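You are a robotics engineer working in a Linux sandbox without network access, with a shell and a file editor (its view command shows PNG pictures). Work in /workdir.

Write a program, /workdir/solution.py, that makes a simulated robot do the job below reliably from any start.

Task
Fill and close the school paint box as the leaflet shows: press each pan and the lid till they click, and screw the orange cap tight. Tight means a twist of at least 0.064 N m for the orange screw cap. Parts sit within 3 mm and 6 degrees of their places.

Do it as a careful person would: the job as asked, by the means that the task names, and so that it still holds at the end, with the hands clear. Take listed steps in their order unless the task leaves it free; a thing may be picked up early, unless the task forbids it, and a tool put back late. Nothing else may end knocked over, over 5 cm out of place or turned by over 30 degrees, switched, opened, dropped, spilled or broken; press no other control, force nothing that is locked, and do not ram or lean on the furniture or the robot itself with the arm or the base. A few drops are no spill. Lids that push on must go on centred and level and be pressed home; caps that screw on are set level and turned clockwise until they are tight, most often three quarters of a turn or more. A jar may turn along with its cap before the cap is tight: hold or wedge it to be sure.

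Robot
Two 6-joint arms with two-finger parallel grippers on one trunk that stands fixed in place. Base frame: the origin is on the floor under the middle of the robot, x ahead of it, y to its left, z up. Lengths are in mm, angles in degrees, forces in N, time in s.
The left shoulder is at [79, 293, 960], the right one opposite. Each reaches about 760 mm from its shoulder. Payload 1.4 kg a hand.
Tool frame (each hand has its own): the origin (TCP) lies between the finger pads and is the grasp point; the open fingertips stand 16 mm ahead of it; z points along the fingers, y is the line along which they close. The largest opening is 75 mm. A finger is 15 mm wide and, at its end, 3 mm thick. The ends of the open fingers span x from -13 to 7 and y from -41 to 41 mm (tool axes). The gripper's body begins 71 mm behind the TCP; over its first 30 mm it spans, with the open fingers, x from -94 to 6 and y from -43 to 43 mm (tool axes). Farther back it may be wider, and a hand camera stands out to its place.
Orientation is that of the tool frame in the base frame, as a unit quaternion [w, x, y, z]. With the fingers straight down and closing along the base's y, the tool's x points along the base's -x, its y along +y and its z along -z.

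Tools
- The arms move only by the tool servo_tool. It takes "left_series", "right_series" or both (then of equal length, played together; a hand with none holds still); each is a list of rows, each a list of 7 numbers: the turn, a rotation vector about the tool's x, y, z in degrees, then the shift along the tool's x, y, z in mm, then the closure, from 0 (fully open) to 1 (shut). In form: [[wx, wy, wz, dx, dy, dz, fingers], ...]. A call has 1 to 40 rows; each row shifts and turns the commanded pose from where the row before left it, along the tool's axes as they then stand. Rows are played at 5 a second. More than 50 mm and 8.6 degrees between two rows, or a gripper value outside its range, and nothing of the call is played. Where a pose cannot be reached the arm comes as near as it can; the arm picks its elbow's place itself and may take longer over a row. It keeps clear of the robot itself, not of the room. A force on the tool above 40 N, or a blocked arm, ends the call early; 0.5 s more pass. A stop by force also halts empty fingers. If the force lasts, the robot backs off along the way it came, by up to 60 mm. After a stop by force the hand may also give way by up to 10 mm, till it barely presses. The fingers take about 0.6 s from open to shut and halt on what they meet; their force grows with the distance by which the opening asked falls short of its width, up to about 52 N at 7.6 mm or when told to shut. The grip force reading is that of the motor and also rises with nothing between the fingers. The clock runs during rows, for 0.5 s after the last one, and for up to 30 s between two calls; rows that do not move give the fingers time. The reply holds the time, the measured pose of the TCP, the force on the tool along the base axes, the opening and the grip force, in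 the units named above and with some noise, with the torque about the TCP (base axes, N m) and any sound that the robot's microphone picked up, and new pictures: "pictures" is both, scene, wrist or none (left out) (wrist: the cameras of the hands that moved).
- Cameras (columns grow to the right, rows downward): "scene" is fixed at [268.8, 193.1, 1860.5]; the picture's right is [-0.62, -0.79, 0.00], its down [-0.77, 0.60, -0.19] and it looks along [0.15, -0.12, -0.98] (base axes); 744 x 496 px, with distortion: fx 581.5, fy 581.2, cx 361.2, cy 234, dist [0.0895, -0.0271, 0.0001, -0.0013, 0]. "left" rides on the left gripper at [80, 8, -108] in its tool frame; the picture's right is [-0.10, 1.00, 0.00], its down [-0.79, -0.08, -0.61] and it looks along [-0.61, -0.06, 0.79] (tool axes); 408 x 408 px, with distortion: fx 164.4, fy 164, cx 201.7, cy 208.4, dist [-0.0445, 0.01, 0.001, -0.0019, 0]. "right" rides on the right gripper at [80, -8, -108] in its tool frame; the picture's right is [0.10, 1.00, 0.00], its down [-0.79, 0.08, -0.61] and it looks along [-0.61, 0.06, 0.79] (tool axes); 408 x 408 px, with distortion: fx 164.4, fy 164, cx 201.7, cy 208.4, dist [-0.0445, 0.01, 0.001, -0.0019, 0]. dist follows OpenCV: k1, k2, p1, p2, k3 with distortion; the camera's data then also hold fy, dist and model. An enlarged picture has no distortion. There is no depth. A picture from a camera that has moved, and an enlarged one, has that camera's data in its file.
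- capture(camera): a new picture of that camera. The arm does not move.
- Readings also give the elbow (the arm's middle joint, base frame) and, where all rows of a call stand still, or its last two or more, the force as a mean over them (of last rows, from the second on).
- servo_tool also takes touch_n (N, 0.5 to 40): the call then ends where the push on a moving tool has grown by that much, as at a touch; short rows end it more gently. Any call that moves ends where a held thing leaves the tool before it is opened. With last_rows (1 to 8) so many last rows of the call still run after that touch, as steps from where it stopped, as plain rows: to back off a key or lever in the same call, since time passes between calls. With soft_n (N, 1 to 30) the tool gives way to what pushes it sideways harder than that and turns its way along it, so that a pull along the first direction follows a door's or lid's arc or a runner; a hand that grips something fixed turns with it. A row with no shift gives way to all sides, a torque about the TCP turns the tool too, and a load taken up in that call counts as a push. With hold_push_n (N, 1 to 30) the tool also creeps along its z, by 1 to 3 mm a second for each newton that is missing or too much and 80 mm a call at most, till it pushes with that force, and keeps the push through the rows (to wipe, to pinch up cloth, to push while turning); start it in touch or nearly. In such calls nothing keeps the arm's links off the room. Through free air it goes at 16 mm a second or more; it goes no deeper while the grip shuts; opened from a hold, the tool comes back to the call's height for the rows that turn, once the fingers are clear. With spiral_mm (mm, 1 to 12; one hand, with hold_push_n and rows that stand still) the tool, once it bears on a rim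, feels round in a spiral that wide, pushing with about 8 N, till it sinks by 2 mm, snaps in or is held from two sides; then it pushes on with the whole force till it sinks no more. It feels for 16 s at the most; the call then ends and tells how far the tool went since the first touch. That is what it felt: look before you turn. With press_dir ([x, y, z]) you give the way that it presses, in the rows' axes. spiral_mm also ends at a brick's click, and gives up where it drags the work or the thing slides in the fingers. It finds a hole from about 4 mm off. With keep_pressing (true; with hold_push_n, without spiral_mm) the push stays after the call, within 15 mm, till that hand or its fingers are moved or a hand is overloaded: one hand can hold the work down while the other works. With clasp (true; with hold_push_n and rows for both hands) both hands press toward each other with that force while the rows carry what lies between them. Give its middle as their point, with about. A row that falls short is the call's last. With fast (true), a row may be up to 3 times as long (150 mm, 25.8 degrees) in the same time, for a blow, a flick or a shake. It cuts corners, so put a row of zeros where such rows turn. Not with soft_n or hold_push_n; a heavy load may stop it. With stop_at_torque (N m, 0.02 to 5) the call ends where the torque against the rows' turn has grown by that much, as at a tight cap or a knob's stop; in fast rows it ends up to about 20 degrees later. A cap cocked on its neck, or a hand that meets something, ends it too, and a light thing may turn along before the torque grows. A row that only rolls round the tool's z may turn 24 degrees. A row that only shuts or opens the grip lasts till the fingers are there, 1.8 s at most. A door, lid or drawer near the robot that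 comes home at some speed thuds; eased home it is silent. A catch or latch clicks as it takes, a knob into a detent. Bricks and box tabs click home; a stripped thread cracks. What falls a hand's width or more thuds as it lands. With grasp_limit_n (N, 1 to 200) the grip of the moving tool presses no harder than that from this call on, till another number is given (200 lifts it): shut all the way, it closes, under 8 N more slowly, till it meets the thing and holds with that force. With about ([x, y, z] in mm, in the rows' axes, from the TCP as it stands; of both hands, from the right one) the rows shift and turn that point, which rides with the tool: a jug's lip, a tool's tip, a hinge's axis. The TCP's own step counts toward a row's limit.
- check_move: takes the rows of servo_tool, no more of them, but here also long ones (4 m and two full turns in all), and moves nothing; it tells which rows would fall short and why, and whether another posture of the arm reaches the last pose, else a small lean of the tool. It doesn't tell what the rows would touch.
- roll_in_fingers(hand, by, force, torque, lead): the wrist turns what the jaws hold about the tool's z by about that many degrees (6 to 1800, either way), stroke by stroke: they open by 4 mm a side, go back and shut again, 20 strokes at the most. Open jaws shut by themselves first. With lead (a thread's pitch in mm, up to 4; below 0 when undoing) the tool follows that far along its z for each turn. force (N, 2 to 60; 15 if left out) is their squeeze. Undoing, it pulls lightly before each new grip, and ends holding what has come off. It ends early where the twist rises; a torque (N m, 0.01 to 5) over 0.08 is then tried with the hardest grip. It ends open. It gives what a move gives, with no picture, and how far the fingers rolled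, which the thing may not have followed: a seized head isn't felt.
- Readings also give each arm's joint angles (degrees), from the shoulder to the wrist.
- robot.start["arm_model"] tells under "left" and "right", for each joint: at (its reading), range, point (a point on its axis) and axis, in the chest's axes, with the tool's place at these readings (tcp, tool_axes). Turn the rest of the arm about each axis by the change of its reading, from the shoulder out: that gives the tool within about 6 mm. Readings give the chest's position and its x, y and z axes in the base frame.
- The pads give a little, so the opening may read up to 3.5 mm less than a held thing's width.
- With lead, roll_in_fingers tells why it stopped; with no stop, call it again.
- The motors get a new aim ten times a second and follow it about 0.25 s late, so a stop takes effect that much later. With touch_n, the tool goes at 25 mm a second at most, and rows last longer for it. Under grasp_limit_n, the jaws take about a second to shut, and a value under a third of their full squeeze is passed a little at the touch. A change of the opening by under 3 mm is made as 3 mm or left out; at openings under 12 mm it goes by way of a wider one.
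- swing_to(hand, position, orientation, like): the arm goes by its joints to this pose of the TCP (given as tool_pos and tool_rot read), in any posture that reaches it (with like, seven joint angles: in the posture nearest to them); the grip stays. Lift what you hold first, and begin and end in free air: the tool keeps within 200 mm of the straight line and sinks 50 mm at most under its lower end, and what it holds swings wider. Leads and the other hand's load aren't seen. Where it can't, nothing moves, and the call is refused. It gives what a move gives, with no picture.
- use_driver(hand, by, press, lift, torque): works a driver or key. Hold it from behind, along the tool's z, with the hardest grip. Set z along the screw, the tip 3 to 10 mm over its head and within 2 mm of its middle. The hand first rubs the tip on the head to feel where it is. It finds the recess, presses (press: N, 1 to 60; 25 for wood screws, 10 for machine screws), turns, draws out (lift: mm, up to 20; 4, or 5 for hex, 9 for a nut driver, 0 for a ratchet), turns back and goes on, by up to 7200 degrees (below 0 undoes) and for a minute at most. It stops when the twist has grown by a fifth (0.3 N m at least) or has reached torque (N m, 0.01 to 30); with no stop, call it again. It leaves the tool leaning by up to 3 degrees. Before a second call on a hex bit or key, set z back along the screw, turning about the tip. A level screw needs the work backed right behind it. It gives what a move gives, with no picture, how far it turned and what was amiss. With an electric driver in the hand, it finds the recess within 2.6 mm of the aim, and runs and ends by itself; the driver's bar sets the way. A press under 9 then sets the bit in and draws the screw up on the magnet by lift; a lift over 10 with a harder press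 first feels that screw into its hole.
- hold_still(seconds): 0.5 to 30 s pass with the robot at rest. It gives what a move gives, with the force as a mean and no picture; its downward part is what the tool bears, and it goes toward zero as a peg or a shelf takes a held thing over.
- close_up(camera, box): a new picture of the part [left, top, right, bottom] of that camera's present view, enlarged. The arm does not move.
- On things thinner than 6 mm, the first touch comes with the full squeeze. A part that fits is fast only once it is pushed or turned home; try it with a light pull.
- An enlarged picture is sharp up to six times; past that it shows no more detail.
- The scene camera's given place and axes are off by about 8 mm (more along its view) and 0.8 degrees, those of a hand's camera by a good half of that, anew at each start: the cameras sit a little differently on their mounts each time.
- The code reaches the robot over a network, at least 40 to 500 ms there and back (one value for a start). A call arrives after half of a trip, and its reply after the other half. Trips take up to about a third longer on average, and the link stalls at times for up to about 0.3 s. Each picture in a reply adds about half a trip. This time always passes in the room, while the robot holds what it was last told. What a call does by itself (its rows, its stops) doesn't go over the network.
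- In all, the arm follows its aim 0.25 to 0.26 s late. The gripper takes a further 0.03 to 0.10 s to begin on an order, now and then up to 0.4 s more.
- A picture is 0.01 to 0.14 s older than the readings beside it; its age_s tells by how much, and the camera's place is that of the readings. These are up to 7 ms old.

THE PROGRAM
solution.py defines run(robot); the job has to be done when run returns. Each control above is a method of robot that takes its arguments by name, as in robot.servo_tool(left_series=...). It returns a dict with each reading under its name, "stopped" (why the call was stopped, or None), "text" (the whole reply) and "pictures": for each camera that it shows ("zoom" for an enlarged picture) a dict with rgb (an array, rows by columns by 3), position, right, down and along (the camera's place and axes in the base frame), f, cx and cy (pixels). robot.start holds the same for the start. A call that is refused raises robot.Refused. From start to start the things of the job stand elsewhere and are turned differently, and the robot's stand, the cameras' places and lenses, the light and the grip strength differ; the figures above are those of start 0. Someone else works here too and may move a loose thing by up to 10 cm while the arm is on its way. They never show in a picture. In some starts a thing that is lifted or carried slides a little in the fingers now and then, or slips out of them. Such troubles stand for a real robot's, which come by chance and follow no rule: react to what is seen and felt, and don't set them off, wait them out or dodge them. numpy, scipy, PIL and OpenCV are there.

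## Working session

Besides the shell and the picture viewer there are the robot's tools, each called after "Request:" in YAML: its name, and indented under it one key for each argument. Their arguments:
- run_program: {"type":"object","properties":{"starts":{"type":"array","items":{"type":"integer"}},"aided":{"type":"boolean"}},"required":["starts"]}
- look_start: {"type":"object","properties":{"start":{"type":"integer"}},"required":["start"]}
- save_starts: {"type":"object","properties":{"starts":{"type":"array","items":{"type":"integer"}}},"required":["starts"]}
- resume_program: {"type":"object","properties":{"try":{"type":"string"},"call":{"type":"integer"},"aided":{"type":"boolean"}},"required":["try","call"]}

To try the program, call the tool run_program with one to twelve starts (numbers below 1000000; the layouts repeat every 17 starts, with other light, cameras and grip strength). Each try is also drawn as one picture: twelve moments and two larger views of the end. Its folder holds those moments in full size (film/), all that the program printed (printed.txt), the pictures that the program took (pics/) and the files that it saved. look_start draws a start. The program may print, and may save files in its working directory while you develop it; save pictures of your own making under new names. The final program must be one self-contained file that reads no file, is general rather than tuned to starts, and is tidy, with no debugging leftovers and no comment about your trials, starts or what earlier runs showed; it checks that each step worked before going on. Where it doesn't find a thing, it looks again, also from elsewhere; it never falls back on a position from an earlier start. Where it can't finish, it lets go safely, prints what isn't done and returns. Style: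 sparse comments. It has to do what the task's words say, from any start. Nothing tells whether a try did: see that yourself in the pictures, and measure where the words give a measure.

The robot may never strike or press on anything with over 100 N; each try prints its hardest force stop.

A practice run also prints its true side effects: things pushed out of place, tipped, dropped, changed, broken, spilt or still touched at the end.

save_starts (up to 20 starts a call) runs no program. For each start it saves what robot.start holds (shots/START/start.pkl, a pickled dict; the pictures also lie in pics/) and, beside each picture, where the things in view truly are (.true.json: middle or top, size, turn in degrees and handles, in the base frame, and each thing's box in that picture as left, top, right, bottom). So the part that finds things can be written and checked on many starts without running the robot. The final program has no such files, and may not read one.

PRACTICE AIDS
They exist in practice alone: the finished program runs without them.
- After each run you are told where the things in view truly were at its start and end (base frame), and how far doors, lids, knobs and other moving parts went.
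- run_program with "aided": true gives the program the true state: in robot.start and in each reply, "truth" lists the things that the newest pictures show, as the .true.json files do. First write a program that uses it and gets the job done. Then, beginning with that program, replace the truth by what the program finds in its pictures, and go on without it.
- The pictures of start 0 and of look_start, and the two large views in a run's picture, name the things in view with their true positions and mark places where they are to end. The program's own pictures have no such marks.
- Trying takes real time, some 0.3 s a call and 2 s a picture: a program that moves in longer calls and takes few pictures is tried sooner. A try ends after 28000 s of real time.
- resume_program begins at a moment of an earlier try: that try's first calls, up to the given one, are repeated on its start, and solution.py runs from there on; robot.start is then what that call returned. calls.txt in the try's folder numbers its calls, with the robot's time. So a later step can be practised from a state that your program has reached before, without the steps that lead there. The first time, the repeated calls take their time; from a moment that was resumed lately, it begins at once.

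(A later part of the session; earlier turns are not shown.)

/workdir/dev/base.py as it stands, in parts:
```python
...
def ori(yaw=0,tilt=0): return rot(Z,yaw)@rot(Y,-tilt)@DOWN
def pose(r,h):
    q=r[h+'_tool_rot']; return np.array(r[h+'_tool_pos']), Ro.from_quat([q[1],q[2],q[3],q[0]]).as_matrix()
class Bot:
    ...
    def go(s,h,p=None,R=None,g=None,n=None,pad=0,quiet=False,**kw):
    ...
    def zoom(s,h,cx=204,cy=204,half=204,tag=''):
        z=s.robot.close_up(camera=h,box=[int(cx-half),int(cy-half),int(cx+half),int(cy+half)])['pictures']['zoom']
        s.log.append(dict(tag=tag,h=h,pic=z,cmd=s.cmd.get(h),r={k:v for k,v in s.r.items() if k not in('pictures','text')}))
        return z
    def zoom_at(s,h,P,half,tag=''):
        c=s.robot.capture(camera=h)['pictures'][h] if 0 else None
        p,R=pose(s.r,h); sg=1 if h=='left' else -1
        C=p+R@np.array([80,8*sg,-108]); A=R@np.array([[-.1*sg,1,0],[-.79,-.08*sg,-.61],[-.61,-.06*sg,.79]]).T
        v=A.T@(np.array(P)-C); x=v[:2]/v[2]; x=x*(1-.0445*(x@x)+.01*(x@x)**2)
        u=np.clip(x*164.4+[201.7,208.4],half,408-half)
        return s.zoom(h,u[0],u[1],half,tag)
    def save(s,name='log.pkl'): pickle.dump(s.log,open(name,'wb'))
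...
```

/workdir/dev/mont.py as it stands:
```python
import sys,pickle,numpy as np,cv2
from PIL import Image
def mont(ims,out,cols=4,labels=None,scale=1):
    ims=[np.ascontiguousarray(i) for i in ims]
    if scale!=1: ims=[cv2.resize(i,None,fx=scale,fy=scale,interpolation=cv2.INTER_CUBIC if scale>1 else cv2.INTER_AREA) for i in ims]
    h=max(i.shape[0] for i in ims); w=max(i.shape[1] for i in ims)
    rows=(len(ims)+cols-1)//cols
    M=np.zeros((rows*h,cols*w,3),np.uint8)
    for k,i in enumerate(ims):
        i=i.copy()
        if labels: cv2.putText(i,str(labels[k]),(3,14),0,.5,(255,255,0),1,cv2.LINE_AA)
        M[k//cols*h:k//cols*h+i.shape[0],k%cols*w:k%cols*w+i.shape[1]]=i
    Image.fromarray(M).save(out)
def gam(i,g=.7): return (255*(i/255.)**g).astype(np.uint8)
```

```bash
cd /workdir; d=$(ls -dt runs/*|head -1); cat $d/printed.txt | cut -c1-200; python3 - $d <<'E'
import sys,glob; sys.path.insert(0,'dev')
from mont import *
L=pickle.load(open(sys.argv[1]+'/log.pkl','rb'))
S=[l for l in L if 'h' not in l]
mont([gam(l['pic']['rgb'],.5)[:,100:644] for l in S[:12]],'/tmp/a.png',4,[l['tag'] for l in S],scale=.8)
E
```

```text
l n 13 cmd [400. 330. 900.] err [0.5 0.2 1.9] [ 0.4 -0.1  0.1] F [-1.3, -0.3, -0.8] [0.0, 0.01, 0.01] w 75.0 0.0  t 5.7 
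l n 1 cmd [400. 330. 900.] err [ 0.5 -0.2  1.1] [ 0.  -0.1  0.1] F [0.7, 0.8, 0.7] [0.02, -0.02, -0.01] w 0.0 38.6  t 7.7 
l n 13 cmd [400. 330. 900.] err [ 1.   0.  -1.7] [ 0.   0.4 -0.1] F [1.6, -0.3, 0.8] [0.0, 0.02, -0.02] w 75.0 0.1  t 11.7 
l n 1 cmd [400. 330. 900.] err [-0.2 -0.3 -0.8] [-0.   0.3 -0.2] F [0.5, -0.4, 0.8] [0.0, -0.03, -0.01] w 25.9 0.1  t 13.5 
l n 1 cmd [400. 330. 900.] err [-0.3 -0.1 -0.8] [ 0.1  0.3 -0.1] F [-0.2, 0.6, 0.0] [0.03, 0.0, 0.05] w 0.0 38.7  t 15.3 
l n 7 cmd [400. 330. 900.] err [-0.4  0.3 -0.2] [ 0.1 -0.2  0.4] F [-1.6, 0.2, -0.2] [0.0, -0.01, 0.01] w 26.0 0.0  t 18.1 
l n 13 cmd [400. 330. 900.] err [ 0.7  0.3 -1.8] [-0.   0.3  0.4] F [0.4, 0.2, -0.4] [-0.03, -0.01, 0.02] w 26.0 0.0  t 22.1 
l n 6 cmd [400. 330. 900.] err [-0.2  0.2 -2.1] [-0.1  0.3  0.2] F [-0.4, 0.0, -0.6] [0.03, 0.0, 0.03] w 26.0 0.0  t 24.7 
l n 10 cmd [420. 200. 880.] err [-0.8  1.4 -0.4] [-0.1  0.   0.1] F [-3.0, 1.2, -0.7] [-0.02, -0.06, 0.0] w 0.0 38.7  t 27.5 
l n 3 cmd [420. 200. 800.] err [1.9 0.8 3.7] [-0.1 -0.2  0.1] F [0.4, -0.1, 2.6] [-0.02, 0.0, -0.01] w 0.0 39.1  t 29.1 
l n 1 cmd [420. 200. 780.] err [ 1.7  0.4 23. ] [-0.1 -0.3  0. ] F [1.4, 0.7, 11.7] [0.03, 0.03, 0.0] w 0.0 38.8  t 30.2 
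    [13.8, 40.9, 0.0, 90.3, 48.5, 89.9, 13.8]
l n 1 cmd [420. 200. 772.] err [ 1.7  0.7 30.6] [-0.1 -0.3  0.1] F [0.1, -0.6, 14.5] [0.04, 0.07, 0.0] w 0.0 38.5  t 31.4 
    [13.7, 40.9, 0.0, 90.4, 48.4, 89.9, 13.8]
l n 1 cmd [420. 200. 768.] err [ 1.8  0.3 34.2] [-0.1 -0.3  0.1] F [1.0, 0.2, 16.7] [0.05, 0.1, 0.02] w 0.0 39.0  t 32.7 
    [13.7, 40.9, 0.0, 90.4, 48.4, 89.9, 13.8]
l n 1 cmd [420. 200. 765.] err [ 1.7  0.1 37.1] [-0.1 -0.3  0. ] F [-0.1, 0.1, 17.4] [0.08, 0.12, 0.0] w 0.0 38.4  t 33.9 
    [13.8, 40.9, 0.0, 90.4, 48.4, 89.9, 13.8]
l n 1 cmd [420. 200. 762.] err [ 1.7  0.1 40. ] [-0.2 -0.3  0. ] F [-0.3, 0.0, 19.2] [0.1, 0.08, 0.03] w 0.0 38.3  t 35.1 
    [13.8, 41.0, 0.0, 90.4, 48.3, 89.9, 13.8]
l n 1 cmd [420. 200. 759.] err [ 1.7  0.1 42.8] [-0.2 -0.3  0. ] F [0.3, 1.3, 20.6] [0.03, 0.1, 0.03] w 0.0 38.2  t 36.4 
    [13.8, 41.0, 0.0, 90.4, 48.3, 89.9, 13.8]
l n 1 cmd [420. 200. 756.] err [ 1.7  0.1 45.7] [-0.2 -0.3  0. ] F [-1.2, 0.3, 21.7] [0.06, 0.09, -0.01] w 0.0 38.7  t 37.6 
    [13.8, 41.0, 0.0, 90.4, 48.3, 89.9, 13.8]
l n 1 cmd [420. 200. 753.] err [ 1.7  0.4 48.7] [-0.2 -0.3  0.1] F [-1.0, 1.2, 23.4] [0.02, 0.12, 0.02] w 0.0 38.6  t 38.9 
    [13.8, 41.0, 0.0, 90.5, 48.2, 89.9, 13.8]
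l n 1 cmd [420. 200. 750.] err [ 1.8  0.6 51.5] [-0.3 -0.2  0.1] F [-1.3, 0.9, 24.7] [0.05, 0.09, -0.01] w 0.0 38.4  t 40.1 
    [13.7, 41.0, 0.0, 90.5, 48.2, 89.8, 13.8]
l n 1 cmd [420. 200. 747.] err [ 1.8  0.5 54.4] [-0.3 -0.2  0.1] F [-2.1, 1.5, 25.1] [0.1, 0.12, 0.03] w 0.0 38.3  t 41.3 
    [13.7, 41.0, 0.0, 90.5, 48.2, 89.7, 13.7]
l n 1 cmd [420. 200. 744.] err [ 1.8  0.3 57.2] [-0.3 -0.2  0. ] F [-3.1, 1.7, 26.9] [0.1, 0.0, 0.02] w 0.0 38.5  t 42.5 
    [13.7, 41.1, 0.0, 90.5, 48.2, 89.7, 13.8]
l n 1 cmd [420. 200. 741.] err [ 1.9  0.4 59.8] [-0.5 -0.2  0.1] F [-3.5, 2.7, 28.4] [0.07, 0.07, 0.02] w 0.0 38.7  t 43.8 
    [13.6, 41.1, 0.0, 90.4, 48.2, 89.6, 13.7]
l n 1 cmd [420. 200. 738.] err [ 1.9  0.3 62.7] [-0.5 -0.1  0. ] F [-3.8, 1.8, 29.2] [0.08, 0.03, 0.04] w 0.0 38.3  t 45.0 
    [13.6, 41.2, 0.0, 90.4, 48.2, 89.6, 13.7]
l n 1 cmd [420. 200. 750.] err [ 1.9  0.3 51.2] [-0.5 -0.1  0. ] F [0.4, 0.6, 24.3] [0.04, 0.17, -0.01] w 0.0 38.5  t 46.2 
    [13.6, 41.1, 0.0, 90.4, 48.3, 89.5, 13.7]
l n 1 cmd [420. 200. 762.] err [ 1.8  0.2 39.9] [-0.6 -0.3  0. ] F [1.4, 0.2, 18.8] [0.06, 0.16, -0.04] w 0.0 37.9  t 47.5 
    [13.6, 40.9, 0.0, 90.6, 48.1, 89.5, 13.7]
l n 1 cmd [420. 200. 775.] err [ 1.8  0.3 27.4] [-0.6 -0.3  0. ] F [0.7, -0.3, 13.8] [0.02, 0.08, 0.0] w 0.0 38.5  t 48.7 
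    [13.6, 40.8, 0.0, 90.5, 48.2, 89.5, 13.7]
l n 5 cmd [420. 200. 880.] err [-0.1  0.1 -1.1] [-0.1  0.5  0.1] F [5.1, -0.6, 0.9] [0.0, 0.1, -0.06] w 0.0 38.5  t 50.3 
l n 3 cmd [420. 200. 800.] err [ 0.8 -0.4  3.8] [-0.1 -0.   0.1] F [-1.4, 0.9, 5.3] [-0.05, 0.05, -0.02] w 0.0 38.4  t 51.9 
l n 1 cmd [420. 200. 780.] err [ 1.   0.5 22.5] [ 0.1 -0.3  0.1] F [-8.3, 2.4, 20.8] [0.01, 0.22, 0.03] w 0.0 38.7  t 53.0 
    [17.6, 20.4, 0.0, 127.1, 3.4, 99.0, 15.4]
l n 1 cmd [420. 200. 772.] err [ 1.1  0.4 30. ] [ 0.3 -0.4  0.2] F [-12.0, 2.4, 27.4] [-0.01, 0.23, 0.02] w 0.0 38.5  t 54.3 
    [17.8, 20.5, 0.0, 127.1, 3.2, 99.3, 15.4]
l n 1 cmd [420. 200. 768.] err [ 0.4  0.6 32.5] [ 0.4 -0.3  0.1] F [-14.2, 3.2, 29.9] [0.03, 0.21, 0.02] w 0.0 38.7  t 55.5 
    [17.8, 20.8, 0.0, 127.2, 3.0, 99.3, 15.4]
l n 1 cmd [420. 200. 765.] err [-0.1  0.8 33.4] [ 0.6 -0.1  0.1] F [-14.4, 2.7, 31.3] [0.01, 0.2, 0.01] w 0.0 39.1  t 56.8 
    [17.8, 21.1, 0.0, 127.3, 2.8, 99.3, 15.4]
l n 1 cmd [420. 200. 762.] err [ 0.1  1.  36.1] [ 0.6 -0.3  0. ] F [-15.1, 2.8, 33.2] [0.02, 0.18, 0.05] w 0.0 39.0  t 58.1 
    [17.8, 21.2, 0.0, 127.3, 2.7, 99.3, 15.2]
l n 1 cmd [420. 200. 759.] err [-0.5  1.5 45.6] [ 1.  -0.  -0.1] F [0.1, 0.5, 3.0] [0.06, 0.08, -0.01] w 0.0 0.0 stopped in row 2 (left hand): the force on the tool passed its limit at 42 N (the readi
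    [17.9, 20.1, 0.0, 126.7, 4.6, 99.6, 15.1]
time: 59.1
left_tool_pos: [419.5, 201.5, 804.6]
left_tool_rot: [0.259, 0.003, 0.966, 0.008]
left_wrist_force: [0.1, 0.5, 3.0]
left_moment: [0.06, 0.08, -0.01]
left_gripper_width: 0.0
left_gripper_force: 0.0
left_joint angles: [17.9, 20.1, 0.0, 126.7, 4.6, 99.6, 15.1]
left_elbow: [166.0, 265.9, 1207.8]
right_tool_pos: [249.3, -479.8, 930.2]
right_tool_rot: [-0.002, 0.001, 1.0, -0.003]
right_wrist_force: [0.3, -0.3, -0.6]
right_moment: [0.0, -0.04, -0.04]
right_gripper_width: 75.0
right_gripper_force: 0.1
right_joint angles: [-37.4, 6.0, 0.0, 109.7, 64.3, 90.4, -37.3]
right_elbow: [98.0, -329.2, 1223.0]
left joints allow a turn about the tool's z of: [140.0, -100.0]
chest position: [0.1, -0.0, 959.9]
chest axes: [[1.0, 0.0, 0.0], [0.0, 1.0, 0.0], [0.0, 0.0, 1.0]]
stops so far: 1, the hardest at 42 N
stopped in row 2 (left hand): the force on the tool passed its limit at 42 N (the readings are from after the stop); the commanded pose is now the measured one
l n 1 cmd [420. 200. 789.] err [-1.1  1.4 35.9] [ 1.1  0.2 -0.1] F [-1.4, 1.1, -1.6] [0.01, -0.07, -0.04] w 0.0 0.0  t 59.9 ['stops so far: 1, the hardest at 42 N']
```

View /tmp/a.png

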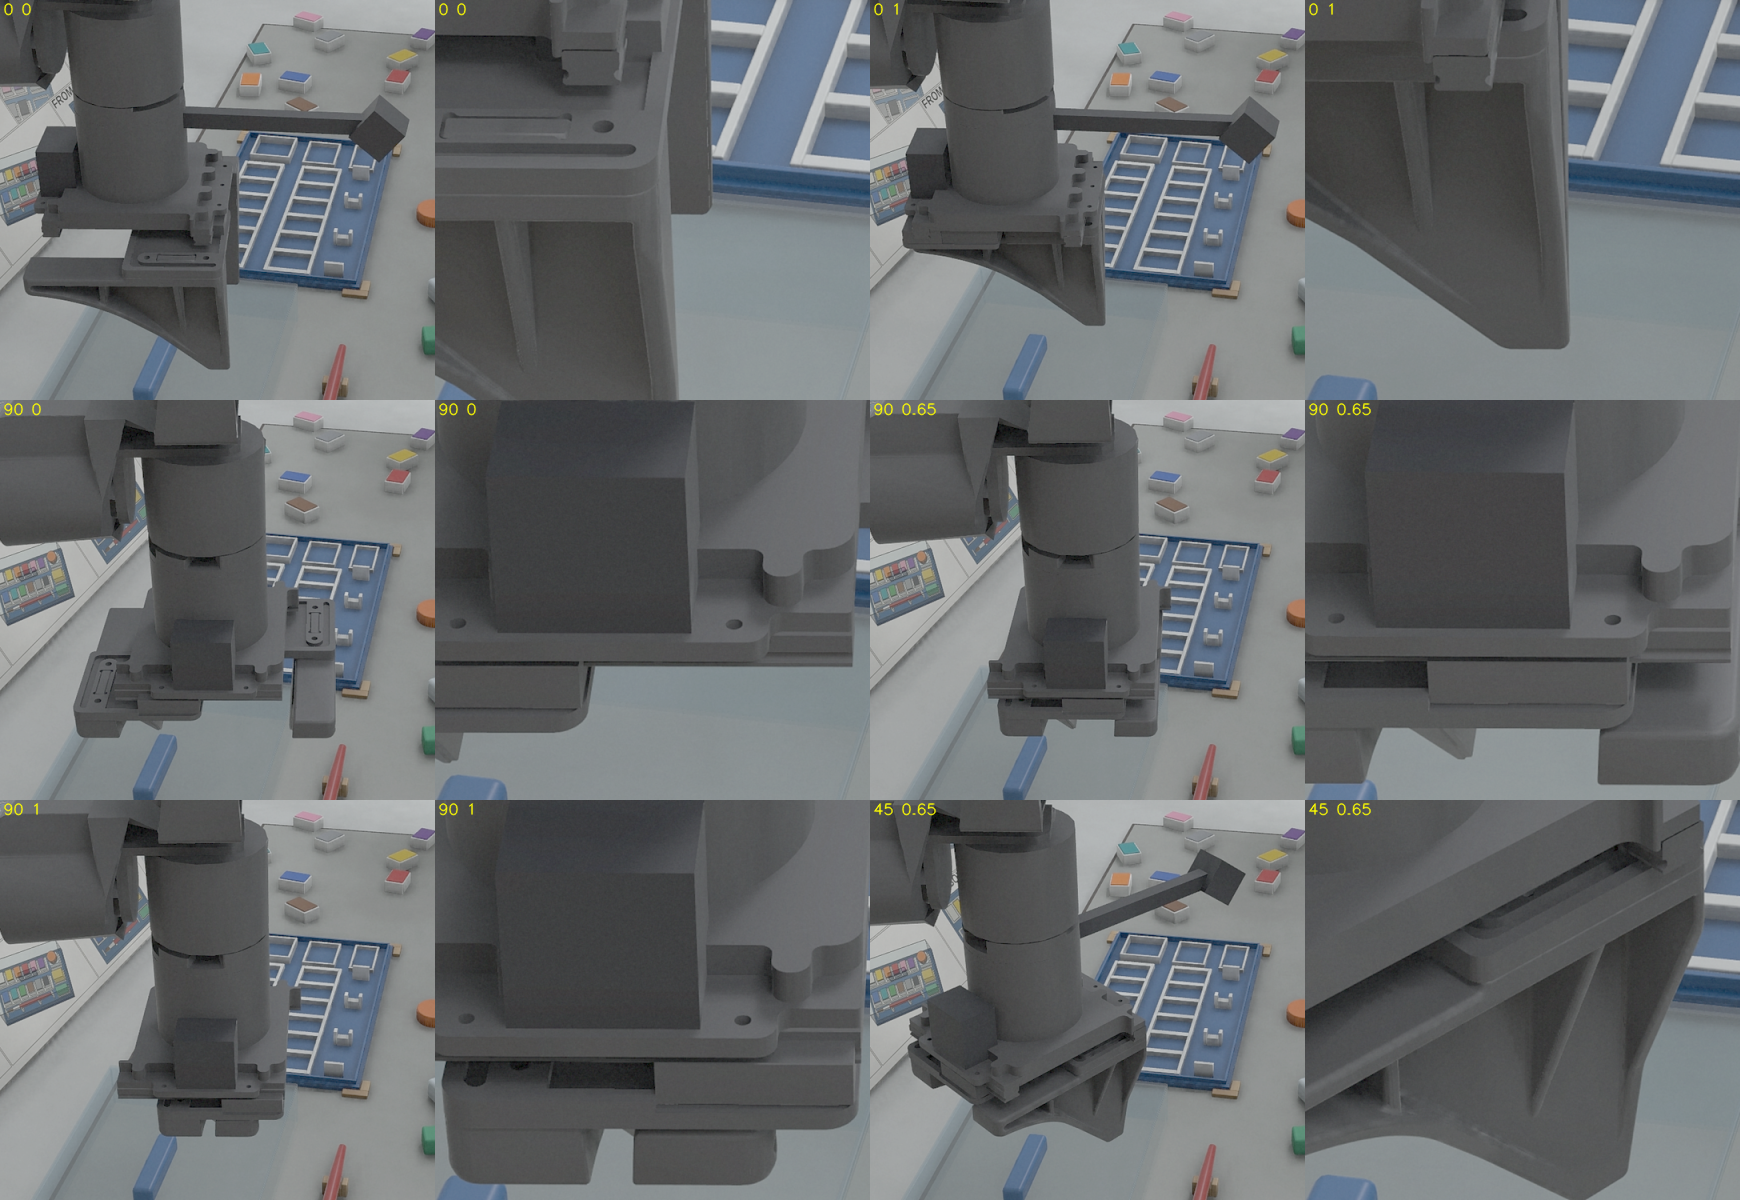

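```bash
cd /workdir; python3 - <<'E'
import sys,glob; sys.path.insert(0,'dev')
from mont import *
from base import pose
L=pickle.load(open('runs/006_start15/log.pkl','rb'))
S=[l for l in L if 'h' not in l]
def rect(l,o,ax,ay,x0,x1,y0,y1,s):
    p=l['pic']; P,R=pose(l['r'],'left'); A=np.array([p['right'],p['down'],p['along']])
    K=np.array([[p['f'],0,p['cx']],[0,p['f'],p['cy']],[0,0,1]])
    a,b=np.meshgrid(np.arange(x0,x1,1/s),np.arange(y0,y1,1/s))
    W=P+(np.array(o)+a[...,None]*np.array(ax)+b[...,None]*np.array(ay))@R.T
    v=(W-p['position'])@(K@A).T
    im=gam(cv2.remap(p['rgb'],(v[...,0]/v[...,2]).astype('f4'),(v[...,1]/v[...,2]).astype('f4'),cv2.INTER_CUBIC),.45)
    for xx in range(x0,x1,10):
        c=int((xx-x0)*s); im[::4,c]=(255,255,0); cv2.putText(im,str(xx),(c-8,12),0,.35,(255,255,0))
    for yy in range(y0,y1,10):
        c=int((yy-y0)*s); im[c,::4]=(255,255,0); cv2.putText(im,str(yy),(0,c+4),0,.35,(255,255,0))
    return im
mont([rect(S[2],[0,0,0],[1,0,0],[0,0,1],-120,120,-160,40,4),rect(S[14],[0,0,0],[0,1,0],[0,0,1],-80,80,-160,40,4)],'/tmp/a.png',2)
own=[l for l in L if l['tag']=='own']
mont([gam(l['pic']['rgb'],.5) for l in own[:4]],'/tmp/b.png',4)
E
```

```text
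(no output)
```

View /tmp/a.png

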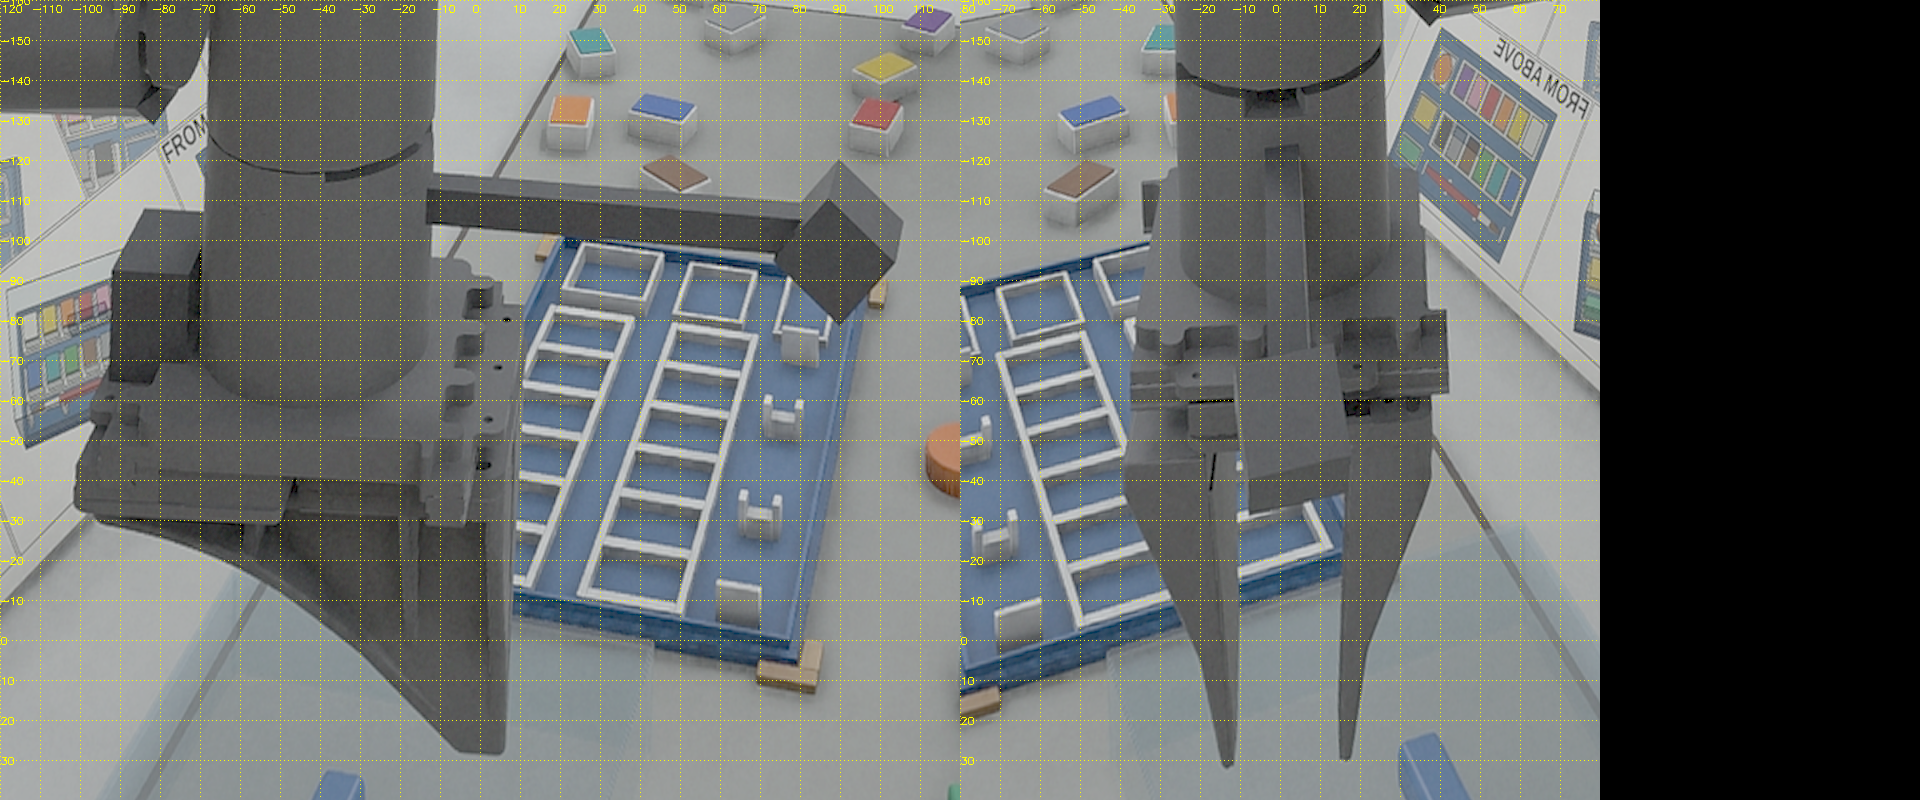

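View /tmp/b.png

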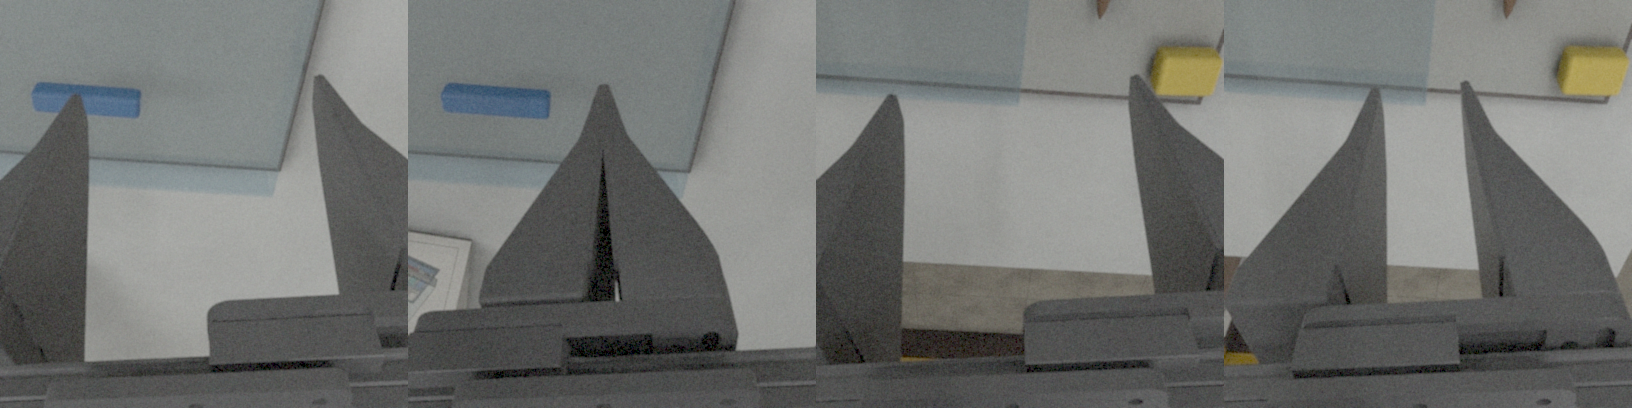

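```bash
cd /workdir; cat > dev/e5.py <<'E'
import sys; sys.path.insert(0,'/workdir/dev')
def ik(h,p,R):
    w=p-166.3*R[:,2]-44*R[:,0]-np.array([60,300*(1 if h=='left' else -1),960.])
    az=np.arctan2(w[1],w[0]); c,s=np.cos(az),np.sin(az)
    Rl=np.array([[c,s,0],[-s,c,0],[0,0,1]])@R
    z=Rl[:,2]
    pitch=np.arctan2(z[0],-z[2]); side=np.arcsin(np.clip(z[1],-1,1))
    a5=np.array([np.cos(pitch),0,np.sin(pitch)])
    roll=np.arctan2(Rl[:,1]@a5,-Rl[:,0]@a5)
    r=np.hypot(w[0],w[1])-20-74*np.sin(pitch); hh=w[2]+74*np.cos(pitch)
    d=np.hypot(r,hh); L1,L2=264,np.hypot(245,60)
    if d>506: return False
    b=np.arccos((d*d-L1*L1-L2*L2)/(2*L1*L2))
    q1=np.arctan2(r,hh)-np.arctan2(L2*np.sin(b),L1+L2*np.cos(b))
    q3=b+np.arctan2(60,245); q4=np.pi-q1-q3-pitch
    return abs(q4)<np.radians(76) and abs(roll)<np.radians(110) and abs(side)<1.2
def run(robot):
    b=Bot(robot); rng=np.random.default_rng(0)
    T={t['name']:t for t in robot.start['truth']}
    O=np.array(T['paint brush']['centre'])+[75,-280,-12]
    park={'left':[250,450,930],'right':[250,-450,930]}
    for h in park: b.go(h,park[h],ori(0,0),quiet=True)
    for h,sg in (('left',1),('right',-1)):
        b.zoom(h,204,200,62,tag='tips')
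        n=0
        while n<36:
            p=np.array([rng.uniform(O[0]-170,O[0]+50),O[1]+sg*rng.uniform(-70,200),rng.uniform(825,900)])
            if n==0: p[2]=900
            R=ori(rng.uniform(-100,100),rng.uniform(-25,42))
            p0,R0=b.cmd[h]; rv=Ro.from_matrix(R0.T@R).as_rotvec()
            if not all(ik(h,p0+(p-p0)*t,R0@Ro.from_rotvec(rv*t).as_matrix()) for t in np.linspace(0,1,12)): continue
            C=p+R@[80,8*sg,-108]; v=O-C
            if v@(R@[-.61,0,.79])<.75*np.linalg.norm(v) or (R.T@v)[0]/(R.T@v)[2]<-1.0: continue
            n+=1
            b.go(h,p,R,pad=1,quiet=True)
            b.zoom_at(h,O,np.clip(150*164/np.linalg.norm(v),60,140),tag='box')
            if n%6==0:
                for k in range(5):
                    p2=b.cmd[h][0]+rng.uniform(-4,4,3)
                    if not ik(h,p2,R): continue
                    b.go(h,p2,R,pad=1,quiet=True)
                    b.zoom_at(h,O,np.clip(150*164/np.linalg.norm(v),60,140),tag='near')
        b.go(h,[b.cmd[h][0][0]*.5+150,sg*300,880],ori(0,10),quiet=True)
        b.go(h,park[h],ori(0,0))
    b.log.append(dict(tag='O',O=O))
    b.save()
E
cat dev/base.py dev/e5.py > solution.py
```

```text
(no output)
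```

Request:
run_program:
  starts: [16,13,9]
  aided: true

```text
start 16: the program ran to its end; ended at 304 s after 272 calls; force stops 0; side effects: none; picture: runs/007_start16/film.png
truly, at the start (base frame, mm): paint brush middle [400.0, 370.0, 764.0], turned -90.0 degrees; yellow dabber middle [304.0, 462.0, 756.0], turned 26.0 degrees; green eraser middle [350.0, 523.0, 754.0], turned 110.0 degrees; square water well middle [361.0, 328.0, 764.0], turned 13.0 degrees; white paint pan middle [423.0, -240.0, 759.0], turned -155.0 degrees; yellow paint pan middle [578.0, -270.0, 759.0], turned 11.0 degrees; orange paint pan middle [465.0, -89.0, 759.0], turned -38.0 degrees; red paint pan middle [338.0, -86.0, 759.0], turned -59.0 degrees; pink paint pan middle [477.0, -237.0, 759.0], turned -26.0 degrees; purple paint pan middle [401.0, -100.0, 759.0], turned 129.0 degrees; blue paint pan middle [294.0, -299.0, 747.0], turned 43.0 degrees; teal paint pan middle [530.0, -298.0, 759.0], turned 86.0 degrees; green paint pan middle [577.0, -331.0, 757.0], turned 158.0 degrees; brown paint pan middle [515.0, -108.0, 759.0], turned -145.0 degrees; grey paint pan middle [381.0, -318.0, 759.0], turned -69.0 degrees; black paint pan middle [323.0, -246.0, 759.0], turned -31.0 degrees
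truly, at the end (base frame, mm): paint brush middle [400.0, 370.0, 764.0], turned -90.0 degrees; yellow dabber middle [304.0, 462.0, 756.0], turned 26.0 degrees; green eraser middle [350.0, 523.0, 754.0], turned 110.0 degrees; square water well middle [361.0, 328.0, 764.0], turned 13.0 degrees; white paint pan middle [423.0, -240.0, 759.0], turned -155.0 degrees; yellow paint pan middle [578.0, -270.0, 759.0], turned 11.0 degrees; orange paint pan middle [465.0, -89.0, 759.0], turned -38.0 degrees; red paint pan middle [338.0, -86.0, 759.0], turned -59.0 degrees; pink paint pan middle [477.0, -237.0, 759.0], turned -26.0 degrees; purple paint pan middle [401.0, -100.0, 759.0], turned 129.0 degrees; blue paint pan middle [294.0, -299.0, 747.0], turned 43.0 degrees; teal paint pan middle [530.0, -298.0, 759.0], turned 86.0 degrees; green paint pan middle [577.0, -331.0, 757.0], turned 158.0 degrees; brown paint pan middle [515.0, -108.0, 759.0], turned -145.0 degrees; grey paint pan middle [381.0, -318.0, 759.0], turned -69.0 degrees; black paint pan middle [323.0, -246.0, 759.0], turned -31.0 degrees
l n 8 cmd [250. 450. 930.] err [-1.9 -2.   0.7] [-0.3  0.6  0.1] F [0.0, -0.3, 0.1] [-0.01, -0.02, 0.05] w 75.2 0.0  t 168.5 
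r n 6 cmd [ 250. -450.  930.] err [-2.   2.4 -1.4] [-0.3 -0.3 -0.3] F [-2.2, 1.8, -1.5] [0.01, -0.03, -0.04] w 75.2 0.0  t 303.6

start 13: the program ran to its end; ended at 322 s after 272 calls; force stops 0; side effects: none; picture: runs/007_start13/film.png
truly, at the start (base frame, mm): paint brush middle [451.0, 220.0, 764.0], turned -90.0 degrees; yellow dabber middle [372.0, 340.0, 761.0], turned 51.0 degrees; green eraser middle [378.0, 155.0, 759.0], turned 143.0 degrees; square water well middle [641.0, 42.0, 764.0], turned -110.0 degrees; white paint pan middle [384.0, -327.0, 759.0], turned -155.0 degrees; yellow paint pan middle [342.0, -251.0, 747.0], turned -60.0 degrees; orange paint pan middle [598.0, -277.0, 759.0], turned -150.0 degrees; red paint pan middle [501.0, -456.0, 759.0], turned -155.0 degrees; pink paint pan middle [589.0, -486.0, 755.0], turned 12.0 degrees; purple paint pan middle [350.0, -452.0, 747.0], turned -87.0 degrees; blue paint pan middle [545.0, -377.0, 759.0], turned 18.0 degrees; teal paint pan middle [597.0, -342.0, 759.0], turned -130.0 degrees; green paint pan middle [584.0, -433.0, 759.0], turned -55.0 degrees; brown paint pan middle [451.0, -238.0, 759.0], turned -137.0 degrees; grey paint pan middle [379.0, -382.0, 759.0], turned 179.0 degrees; black paint pan middle [484.0, -371.0, 759.0], turned -172.0 degrees
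truly, at the end (base frame, mm): paint brush middle [451.0, 220.0, 764.0], turned -90.0 degrees; yellow dabber middle [372.0, 340.0, 761.0], turned 51.0 degrees; green eraser middle [378.0, 155.0, 759.0], turned 143.0 degrees; square water well middle [641.0, 42.0, 764.0], turned -110.0 degrees; white paint pan middle [384.0, -327.0, 759.0], turned -155.0 degrees; yellow paint pan middle [342.0, -251.0, 747.0], turned -60.0 degrees; orange paint pan middle [598.0, -277.0, 759.0], turned -150.0 degrees; red paint pan middle [501.0, -456.0, 759.0], turned -155.0 degrees; pink paint pan middle [589.0, -486.0, 755.0], turned 12.0 degrees; purple paint pan middle [350.0, -452.0, 747.0], turned -87.0 degrees; blue paint pan middle [545.0, -377.0, 759.0], turned 18.0 degrees; teal paint pan middle [597.0, -342.0, 759.0], turned -130.0 degrees; green paint pan middle [584.0, -433.0, 759.0], turned -55.0 degrees; brown paint pan middle [451.0, -238.0, 759.0], turned -137.0 degrees; grey paint pan middle [379.0, -382.0, 759.0], turned 179.0 degrees; black paint pan middle [484.0, -371.0, 759.0], turned -172.0 degrees
l n 7 cmd [250. 450. 930.] err [ 0.9 -0.1 -1.7] [-0.2  0.3  0. ] F [-2.6, -1.9, -1.0] [0.01, -0.04, 0.04] w 75.0 0.0  t 161.2 
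r n 7 cmd [ 250. -450.  930.] err [-1.7  2.5 -2.3] [ 0.2 -0.3 -0.1] F [-3.0, 2.0, -2.1] [-0.02, -0.06, -0.02] w 75.0 0.1  t 322.3

start 9: the program ran to its end; ended at 356 s after 272 calls; force stops 0; side effects: none; picture: runs/007_start9/film.png
truly, at the start (base frame, mm): paint brush middle [451.0, 270.0, 764.0], turned -90.0 degrees; yellow dabber middle [384.0, 391.0, 761.0], turned -119.0 degrees; green eraser middle [580.0, 157.0, 759.0], turned 76.0 degrees; square water well middle [381.0, 289.0, 764.0], turned 21.0 degrees; white paint pan middle [518.0, -421.0, 759.0], turned 11.0 degrees; yellow paint pan middle [352.0, -188.0, 747.0], turned -33.0 degrees; orange paint pan middle [607.0, -272.0, 759.0], turned -134.0 degrees; red paint pan middle [351.0, -415.0, 747.0], turned 17.0 degrees; pink paint pan middle [573.0, -350.0, 759.0], turned -114.0 degrees; purple paint pan middle [446.0, -216.0, 759.0], turned 89.0 degrees; blue paint pan middle [437.0, -326.0, 759.0], turned -180.0 degrees; teal paint pan middle [521.0, -370.0, 759.0], turned 6.0 degrees; green paint pan middle [547.0, -254.0, 759.0], turned 17.0 degrees; brown paint pan middle [625.0, -196.0, 759.0], turned -5.0 degrees; grey paint pan middle [498.0, -265.0, 759.0], turned -91.0 degrees; black paint pan middle [338.0, -330.0, 747.0], turned -35.0 degrees
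truly, at the end (base frame, mm): paint brush middle [451.0, 270.0, 764.0], turned -90.0 degrees; yellow dabber middle [384.0, 391.0, 761.0], turned -119.0 degrees; green eraser middle [580.0, 157.0, 759.0], turned 76.0 degrees; square water well middle [381.0, 289.0, 764.0], turned 21.0 degrees; white paint pan middle [518.0, -421.0, 759.0], turned 11.0 degrees; yellow paint pan middle [352.0, -188.0, 747.0], turned -33.0 degrees; orange paint pan middle [607.0, -272.0, 759.0], turned -134.0 degrees; red paint pan middle [351.0, -415.0, 747.0], turned 17.0 degrees; pink paint pan middle [573.0, -350.0, 759.0], turned -114.0 degrees; purple paint pan middle [446.0, -216.0, 759.0], turned 89.0 degrees; blue paint pan middle [437.0, -326.0, 759.0], turned -180.0 degrees; teal paint pan middle [521.0, -370.0, 759.0], turned 6.0 degrees; green paint pan middle [547.0, -254.0, 759.0], turned 17.0 degrees; brown paint pan middle [625.0, -196.0, 759.0], turned -5.0 degrees; grey paint pan middle [498.0, -265.0, 759.0], turned -91.0 degrees; black paint pan middle [338.0, -330.0, 747.0], turned -35.0 degrees
l n 7 cmd [250. 450. 930.] err [ 0.6 -0.1 -2.1] [-0.3  0.   0. ] F [0.0, -1.0, -0.8] [-0.01, -0.02, 0.05] w 75.0 0.0  t 187.0 
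r n 7 cmd [ 250. -450.  930.] err [-1.8  1.6 -1.3] [ 0.1  0.1 -0.2] F [-0.5, 2.5, -1.0] [-0.06, -0.01, -0.01] w 75.0 0.1  t 356.2
```

```bash
cd /workdir; ls -dt runs/* | head -3; ls -l --time-style=full-iso runs/007*/log.pkl
```

```text
runs/007_start9
runs/007_start13
runs/007_start16
-rw-r--r-- 1 agent agent 67443272 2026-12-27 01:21:23.346671317 +0000 runs/007_start13/log.pkl
-rw-r--r-- 1 agent agent 67443272 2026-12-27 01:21:19.026671135 +0000 runs/007_start16/log.pkl
-rw-r--r-- 1 agent agent 67443272 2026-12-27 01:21:39.194671986 +0000 runs/007_start9/log.pkl
```

```bash
cd /workdir; cat > src/00_head.py <<'E'
"""Fill and close the school paint box.

All work is done in the box's frame: the origin lies under the middle of the box on the
board, x points away from the robot, y to its left. Poses are 4 x 4 matrices, in mm.
"""
import itertools

import cv2
import numpy as np
from scipy import ndimage
from scipy.optimize import linear_sum_assignment
from scipy.spatial.transform import Rotation

X, Y, Z = np.eye(3)
DEG = np.pi / 180
HANDS = ("left", "right")
SIDE = {"left": 1, "right": -1}
E
cat > src/10_geom.py <<'E'


# ---------------------------------------------------------------- geometry

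def unit(v):
    v = np.asarray(v, float)
    return v / np.maximum(np.linalg.norm(v, axis=-1, keepdims=True), 1e-12)


def pose(rot=None, pos=(0, 0, 0)):
    rot, pos = np.eye(3) if rot is None else np.asarray(rot), np.asarray(pos, float)
    out = np.zeros(np.broadcast_shapes(rot.shape[:-2], pos.shape[:-1]) + (4, 4))
    out[..., :3, :3], out[..., :3, 3], out[..., 3, 3] = rot, pos, 1
    return out


def rot(axis, angle):
    """Rotation matrices about one axis, by angles in radians."""
    k = np.cross(np.eye(3), unit(axis))
    a = np.asarray(angle, float)[..., None, None]
    return np.eye(3) + np.sin(a) * k + (1 - np.cos(a)) * (k @ k)


def exp(vec):
    return cv2.Rodrigues(np.asarray(vec, float))[0]


def log(mat):
    return Rotation.from_matrix(mat[..., :3, :3]).as_rotvec()


def inv(t):
    r = np.swapaxes(t[..., :3, :3], -1, -2)
    return pose(r, -(r @ t[..., :3, 3:])[..., 0])


def apply(t, pts):
    return np.asarray(pts, float) @ np.swapaxes(t[..., :3, :3], -1, -2) + t[..., None, :3, 3]


def moved(t, step):
    """The pose shifted by step[:3] and turned about its own origin by step[3:], in outer axes."""
    step = np.r_[step, np.zeros(6 - len(step))]
    return pose(exp(step[3:]) @ t[:3, :3], t[:3, 3] + step[:3])


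def gap(a, b):
    """The step that moves pose a to pose b."""
    turn = b[..., :3, :3] @ np.swapaxes(a[..., :3, :3], -1, -2)
    return np.concatenate([b[..., :3, 3] - a[..., :3, 3], log(turn)], -1)


def norm(v):
    return np.linalg.norm(v, axis=-1)


def sigmas(mm, degrees):
    return np.r_[np.broadcast_to(mm, 3), np.broadcast_to(degrees, 3) * DEG]


def corners(lo, hi):
    return np.array(list(itertools.product(*zip(lo, hi))), float)


# ---------------------------------------------------------------- arm kinematics

DOWN = np.diag([-1.0, 1.0, -1.0])
UPPER_ARM, FOREARM, ELBOW_BEND, WRIST = 264.0, np.hypot(245, 60), np.arctan2(60, 245), 74.0
TOOL_OFFSET = np.array([44.0, 0, 166.3])


def arm_root(hand):
    return np.array([60.0, 300.0 * SIDE[hand], 960.0])


def facing(yaw, tilt):
    """Fingers down, then leaned forward by tilt and turned by yaw (degrees)."""
    return rot(Z, np.multiply(yaw, DEG)) @ rot(Y, np.multiply(tilt, -DEG)) @ DOWN


def chain(hand, q):
    """Tool pose in the base frame, with each joint's axis and a point on it."""
    q = np.moveaxis(np.asarray(q, float), -1, 0)
    spin = rot(Z, q[0])
    out, across = spin[..., 0], spin[..., 1]

    def link(length, from_up):
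        return length * (np.sin(from_up)[..., None] * out + np.cos(from_up)[..., None] * Z)

    shoulder = arm_root(hand) + 20 * out
    elbow = shoulder + link(UPPER_ARM, q[1])
    wrist = elbow + link(FOREARM, q[1] + q[2] - ELBOW_BEND)
    centre = wrist + link(WRIST, q[1] + q[2] + q[3])
    pitched = spin @ rot(Y, q[1] + q[2] + q[3] - np.pi)
    turn = pitched @ rot(X, q[4]) @ DOWN @ rot(Z, q[5])
    axes = np.stack([Z + 0 * out, across, across, across, pitched[..., 0], turn[..., 2]], -2)
    points = np.stack([shoulder - 20 * out, shoulder, elbow, wrist, centre, centre], -2)
    return pose(turn, centre + turn @ TOOL_OFFSET), axes, points


def jacobian(hand, q):
    tool, axes, points = chain(hand, q)
    lever = np.cross(axes, tool[..., None, :3, 3] - points)
    return np.swapaxes(np.concatenate([lever, axes], -1), -1, -2)


def joints(hand, tool):
    """Joint angles for tool poses in the base frame, and how far the arm is stretched."""
    turn = tool[..., :3, :3]
    w = tool[..., :3, 3] - turn @ TOOL_OFFSET - arm_root(hand)
    spin = np.arctan2(w[..., 1], w[..., 0])
    local = rot(Z, -spin) @ turn
    pitch = np.arctan2(local[..., 0, 2], -local[..., 2, 2])
    sway = np.arcsin(np.clip(local[..., 1, 2], -1, 1))
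    ahead = np.cos(pitch)[..., None] * local[..., 0, :] + np.sin(pitch)[..., None] * local[..., 2, :]
    roll = np.arctan2(ahead[..., 1], -ahead[..., 0])
    r = np.hypot(w[..., 0], w[..., 1]) - 20 - WRIST * np.sin(pitch)
    h = w[..., 2] + WRIST * np.cos(pitch)
    stretch = np.hypot(r, h)
    bend = np.arccos(np.clip((stretch ** 2 - UPPER_ARM ** 2 - FOREARM ** 2) / (2 * UPPER_ARM * FOREARM), -1, 1))
    lift = np.arctan2(r, h) - np.arctan2(FOREARM * np.sin(bend), UPPER_ARM + FOREARM * np.cos(bend))
    elbow = bend + ELBOW_BEND
    return np.stack([spin, lift, elbow, np.pi - lift - elbow - pitch, sway, roll], -1), stretch
E
cat > dev/t1.py <<'E'
import pickle,glob,sys
sys.path.insert(0,'/workdir/dev')
from mont import *
exec(''.join(open(f).read() for f in sorted(glob.glob('/workdir/src/[01]*.py'))))
np.set_printoptions(precision=2,suppress=True,linewidth=200)
L=pickle.load(open('runs/007_start16/log.pkl','rb'))
def tool(r,h):
    q=r[h+'_tool_rot']; return pose(Rotation.from_quat([*q[1:],q[0]]).as_matrix(),r[h+'_tool_pos'])
for h in HANDS:
    M=[];E=[];D=[]
    for l in L:
        if l.get('h')!=h: continue
        t=tool(l['r'],h); p=l['pic']; c=pose(np.array([p['right'],p['down'],p['along']]).T,p['position'])
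        M.append(inv(t)@c); q,_=joints(h,t); E.append(abs(gap(chain(h,q)[0],t)).max())
        qr=np.array(l['r'][h+'_joint angles'])[[0,1,3,4,5,6]]
        s=SIDE[h]; qr=qr*[-s,1,1,1,s,-s]-[0,0,0,0,90*s,0]
        D.append(q/DEG-qr)
    with np.printoptions(precision=4): print(np.mean(M,0),np.std(M,0).max(),max(E)); print(np.mean(D,0),np.std(D,0))
q=np.array([.3,.5,1.2,.4,.3,.7]); J=jacobian('left',q)
print(abs(np.array([gap(chain('left',q)[0],chain('left',q+1e-6*e)[0])/1e-6 for e in np.eye(6)]).T-J).max())
E
python3 dev/t1.py
```

```text
[[  -0.0977   -0.7868   -0.6094   79.9002]
 [   0.9952   -0.0775   -0.0595    7.9321]
 [  -0.0004   -0.6123    0.7906 -107.6598]
 [   0.        0.        0.        1.    ]] 0.28673549311521734 4.547473508864641e-13
[-0.0046 -0.0079  0.0181 -0.0256  0.0099 -0.0052] [0.0391 0.0646 0.0968 0.0956 0.0524 0.0605]
[[   0.0976   -0.7865   -0.6099   79.5727]
 [   0.9952    0.0769    0.06     -7.8316]
 [  -0.0002   -0.6128    0.7902 -108.4511]
 [   0.        0.        0.        1.    ]] 0.29965577968470325 3.410605131648481e-13
[ 0.005   0.0002 -0.0039  0.0018 -0.0002  0.0051] [0.0377 0.0633 0.0959 0.0832 0.059  0.0606]
0.00026451772764346515
```

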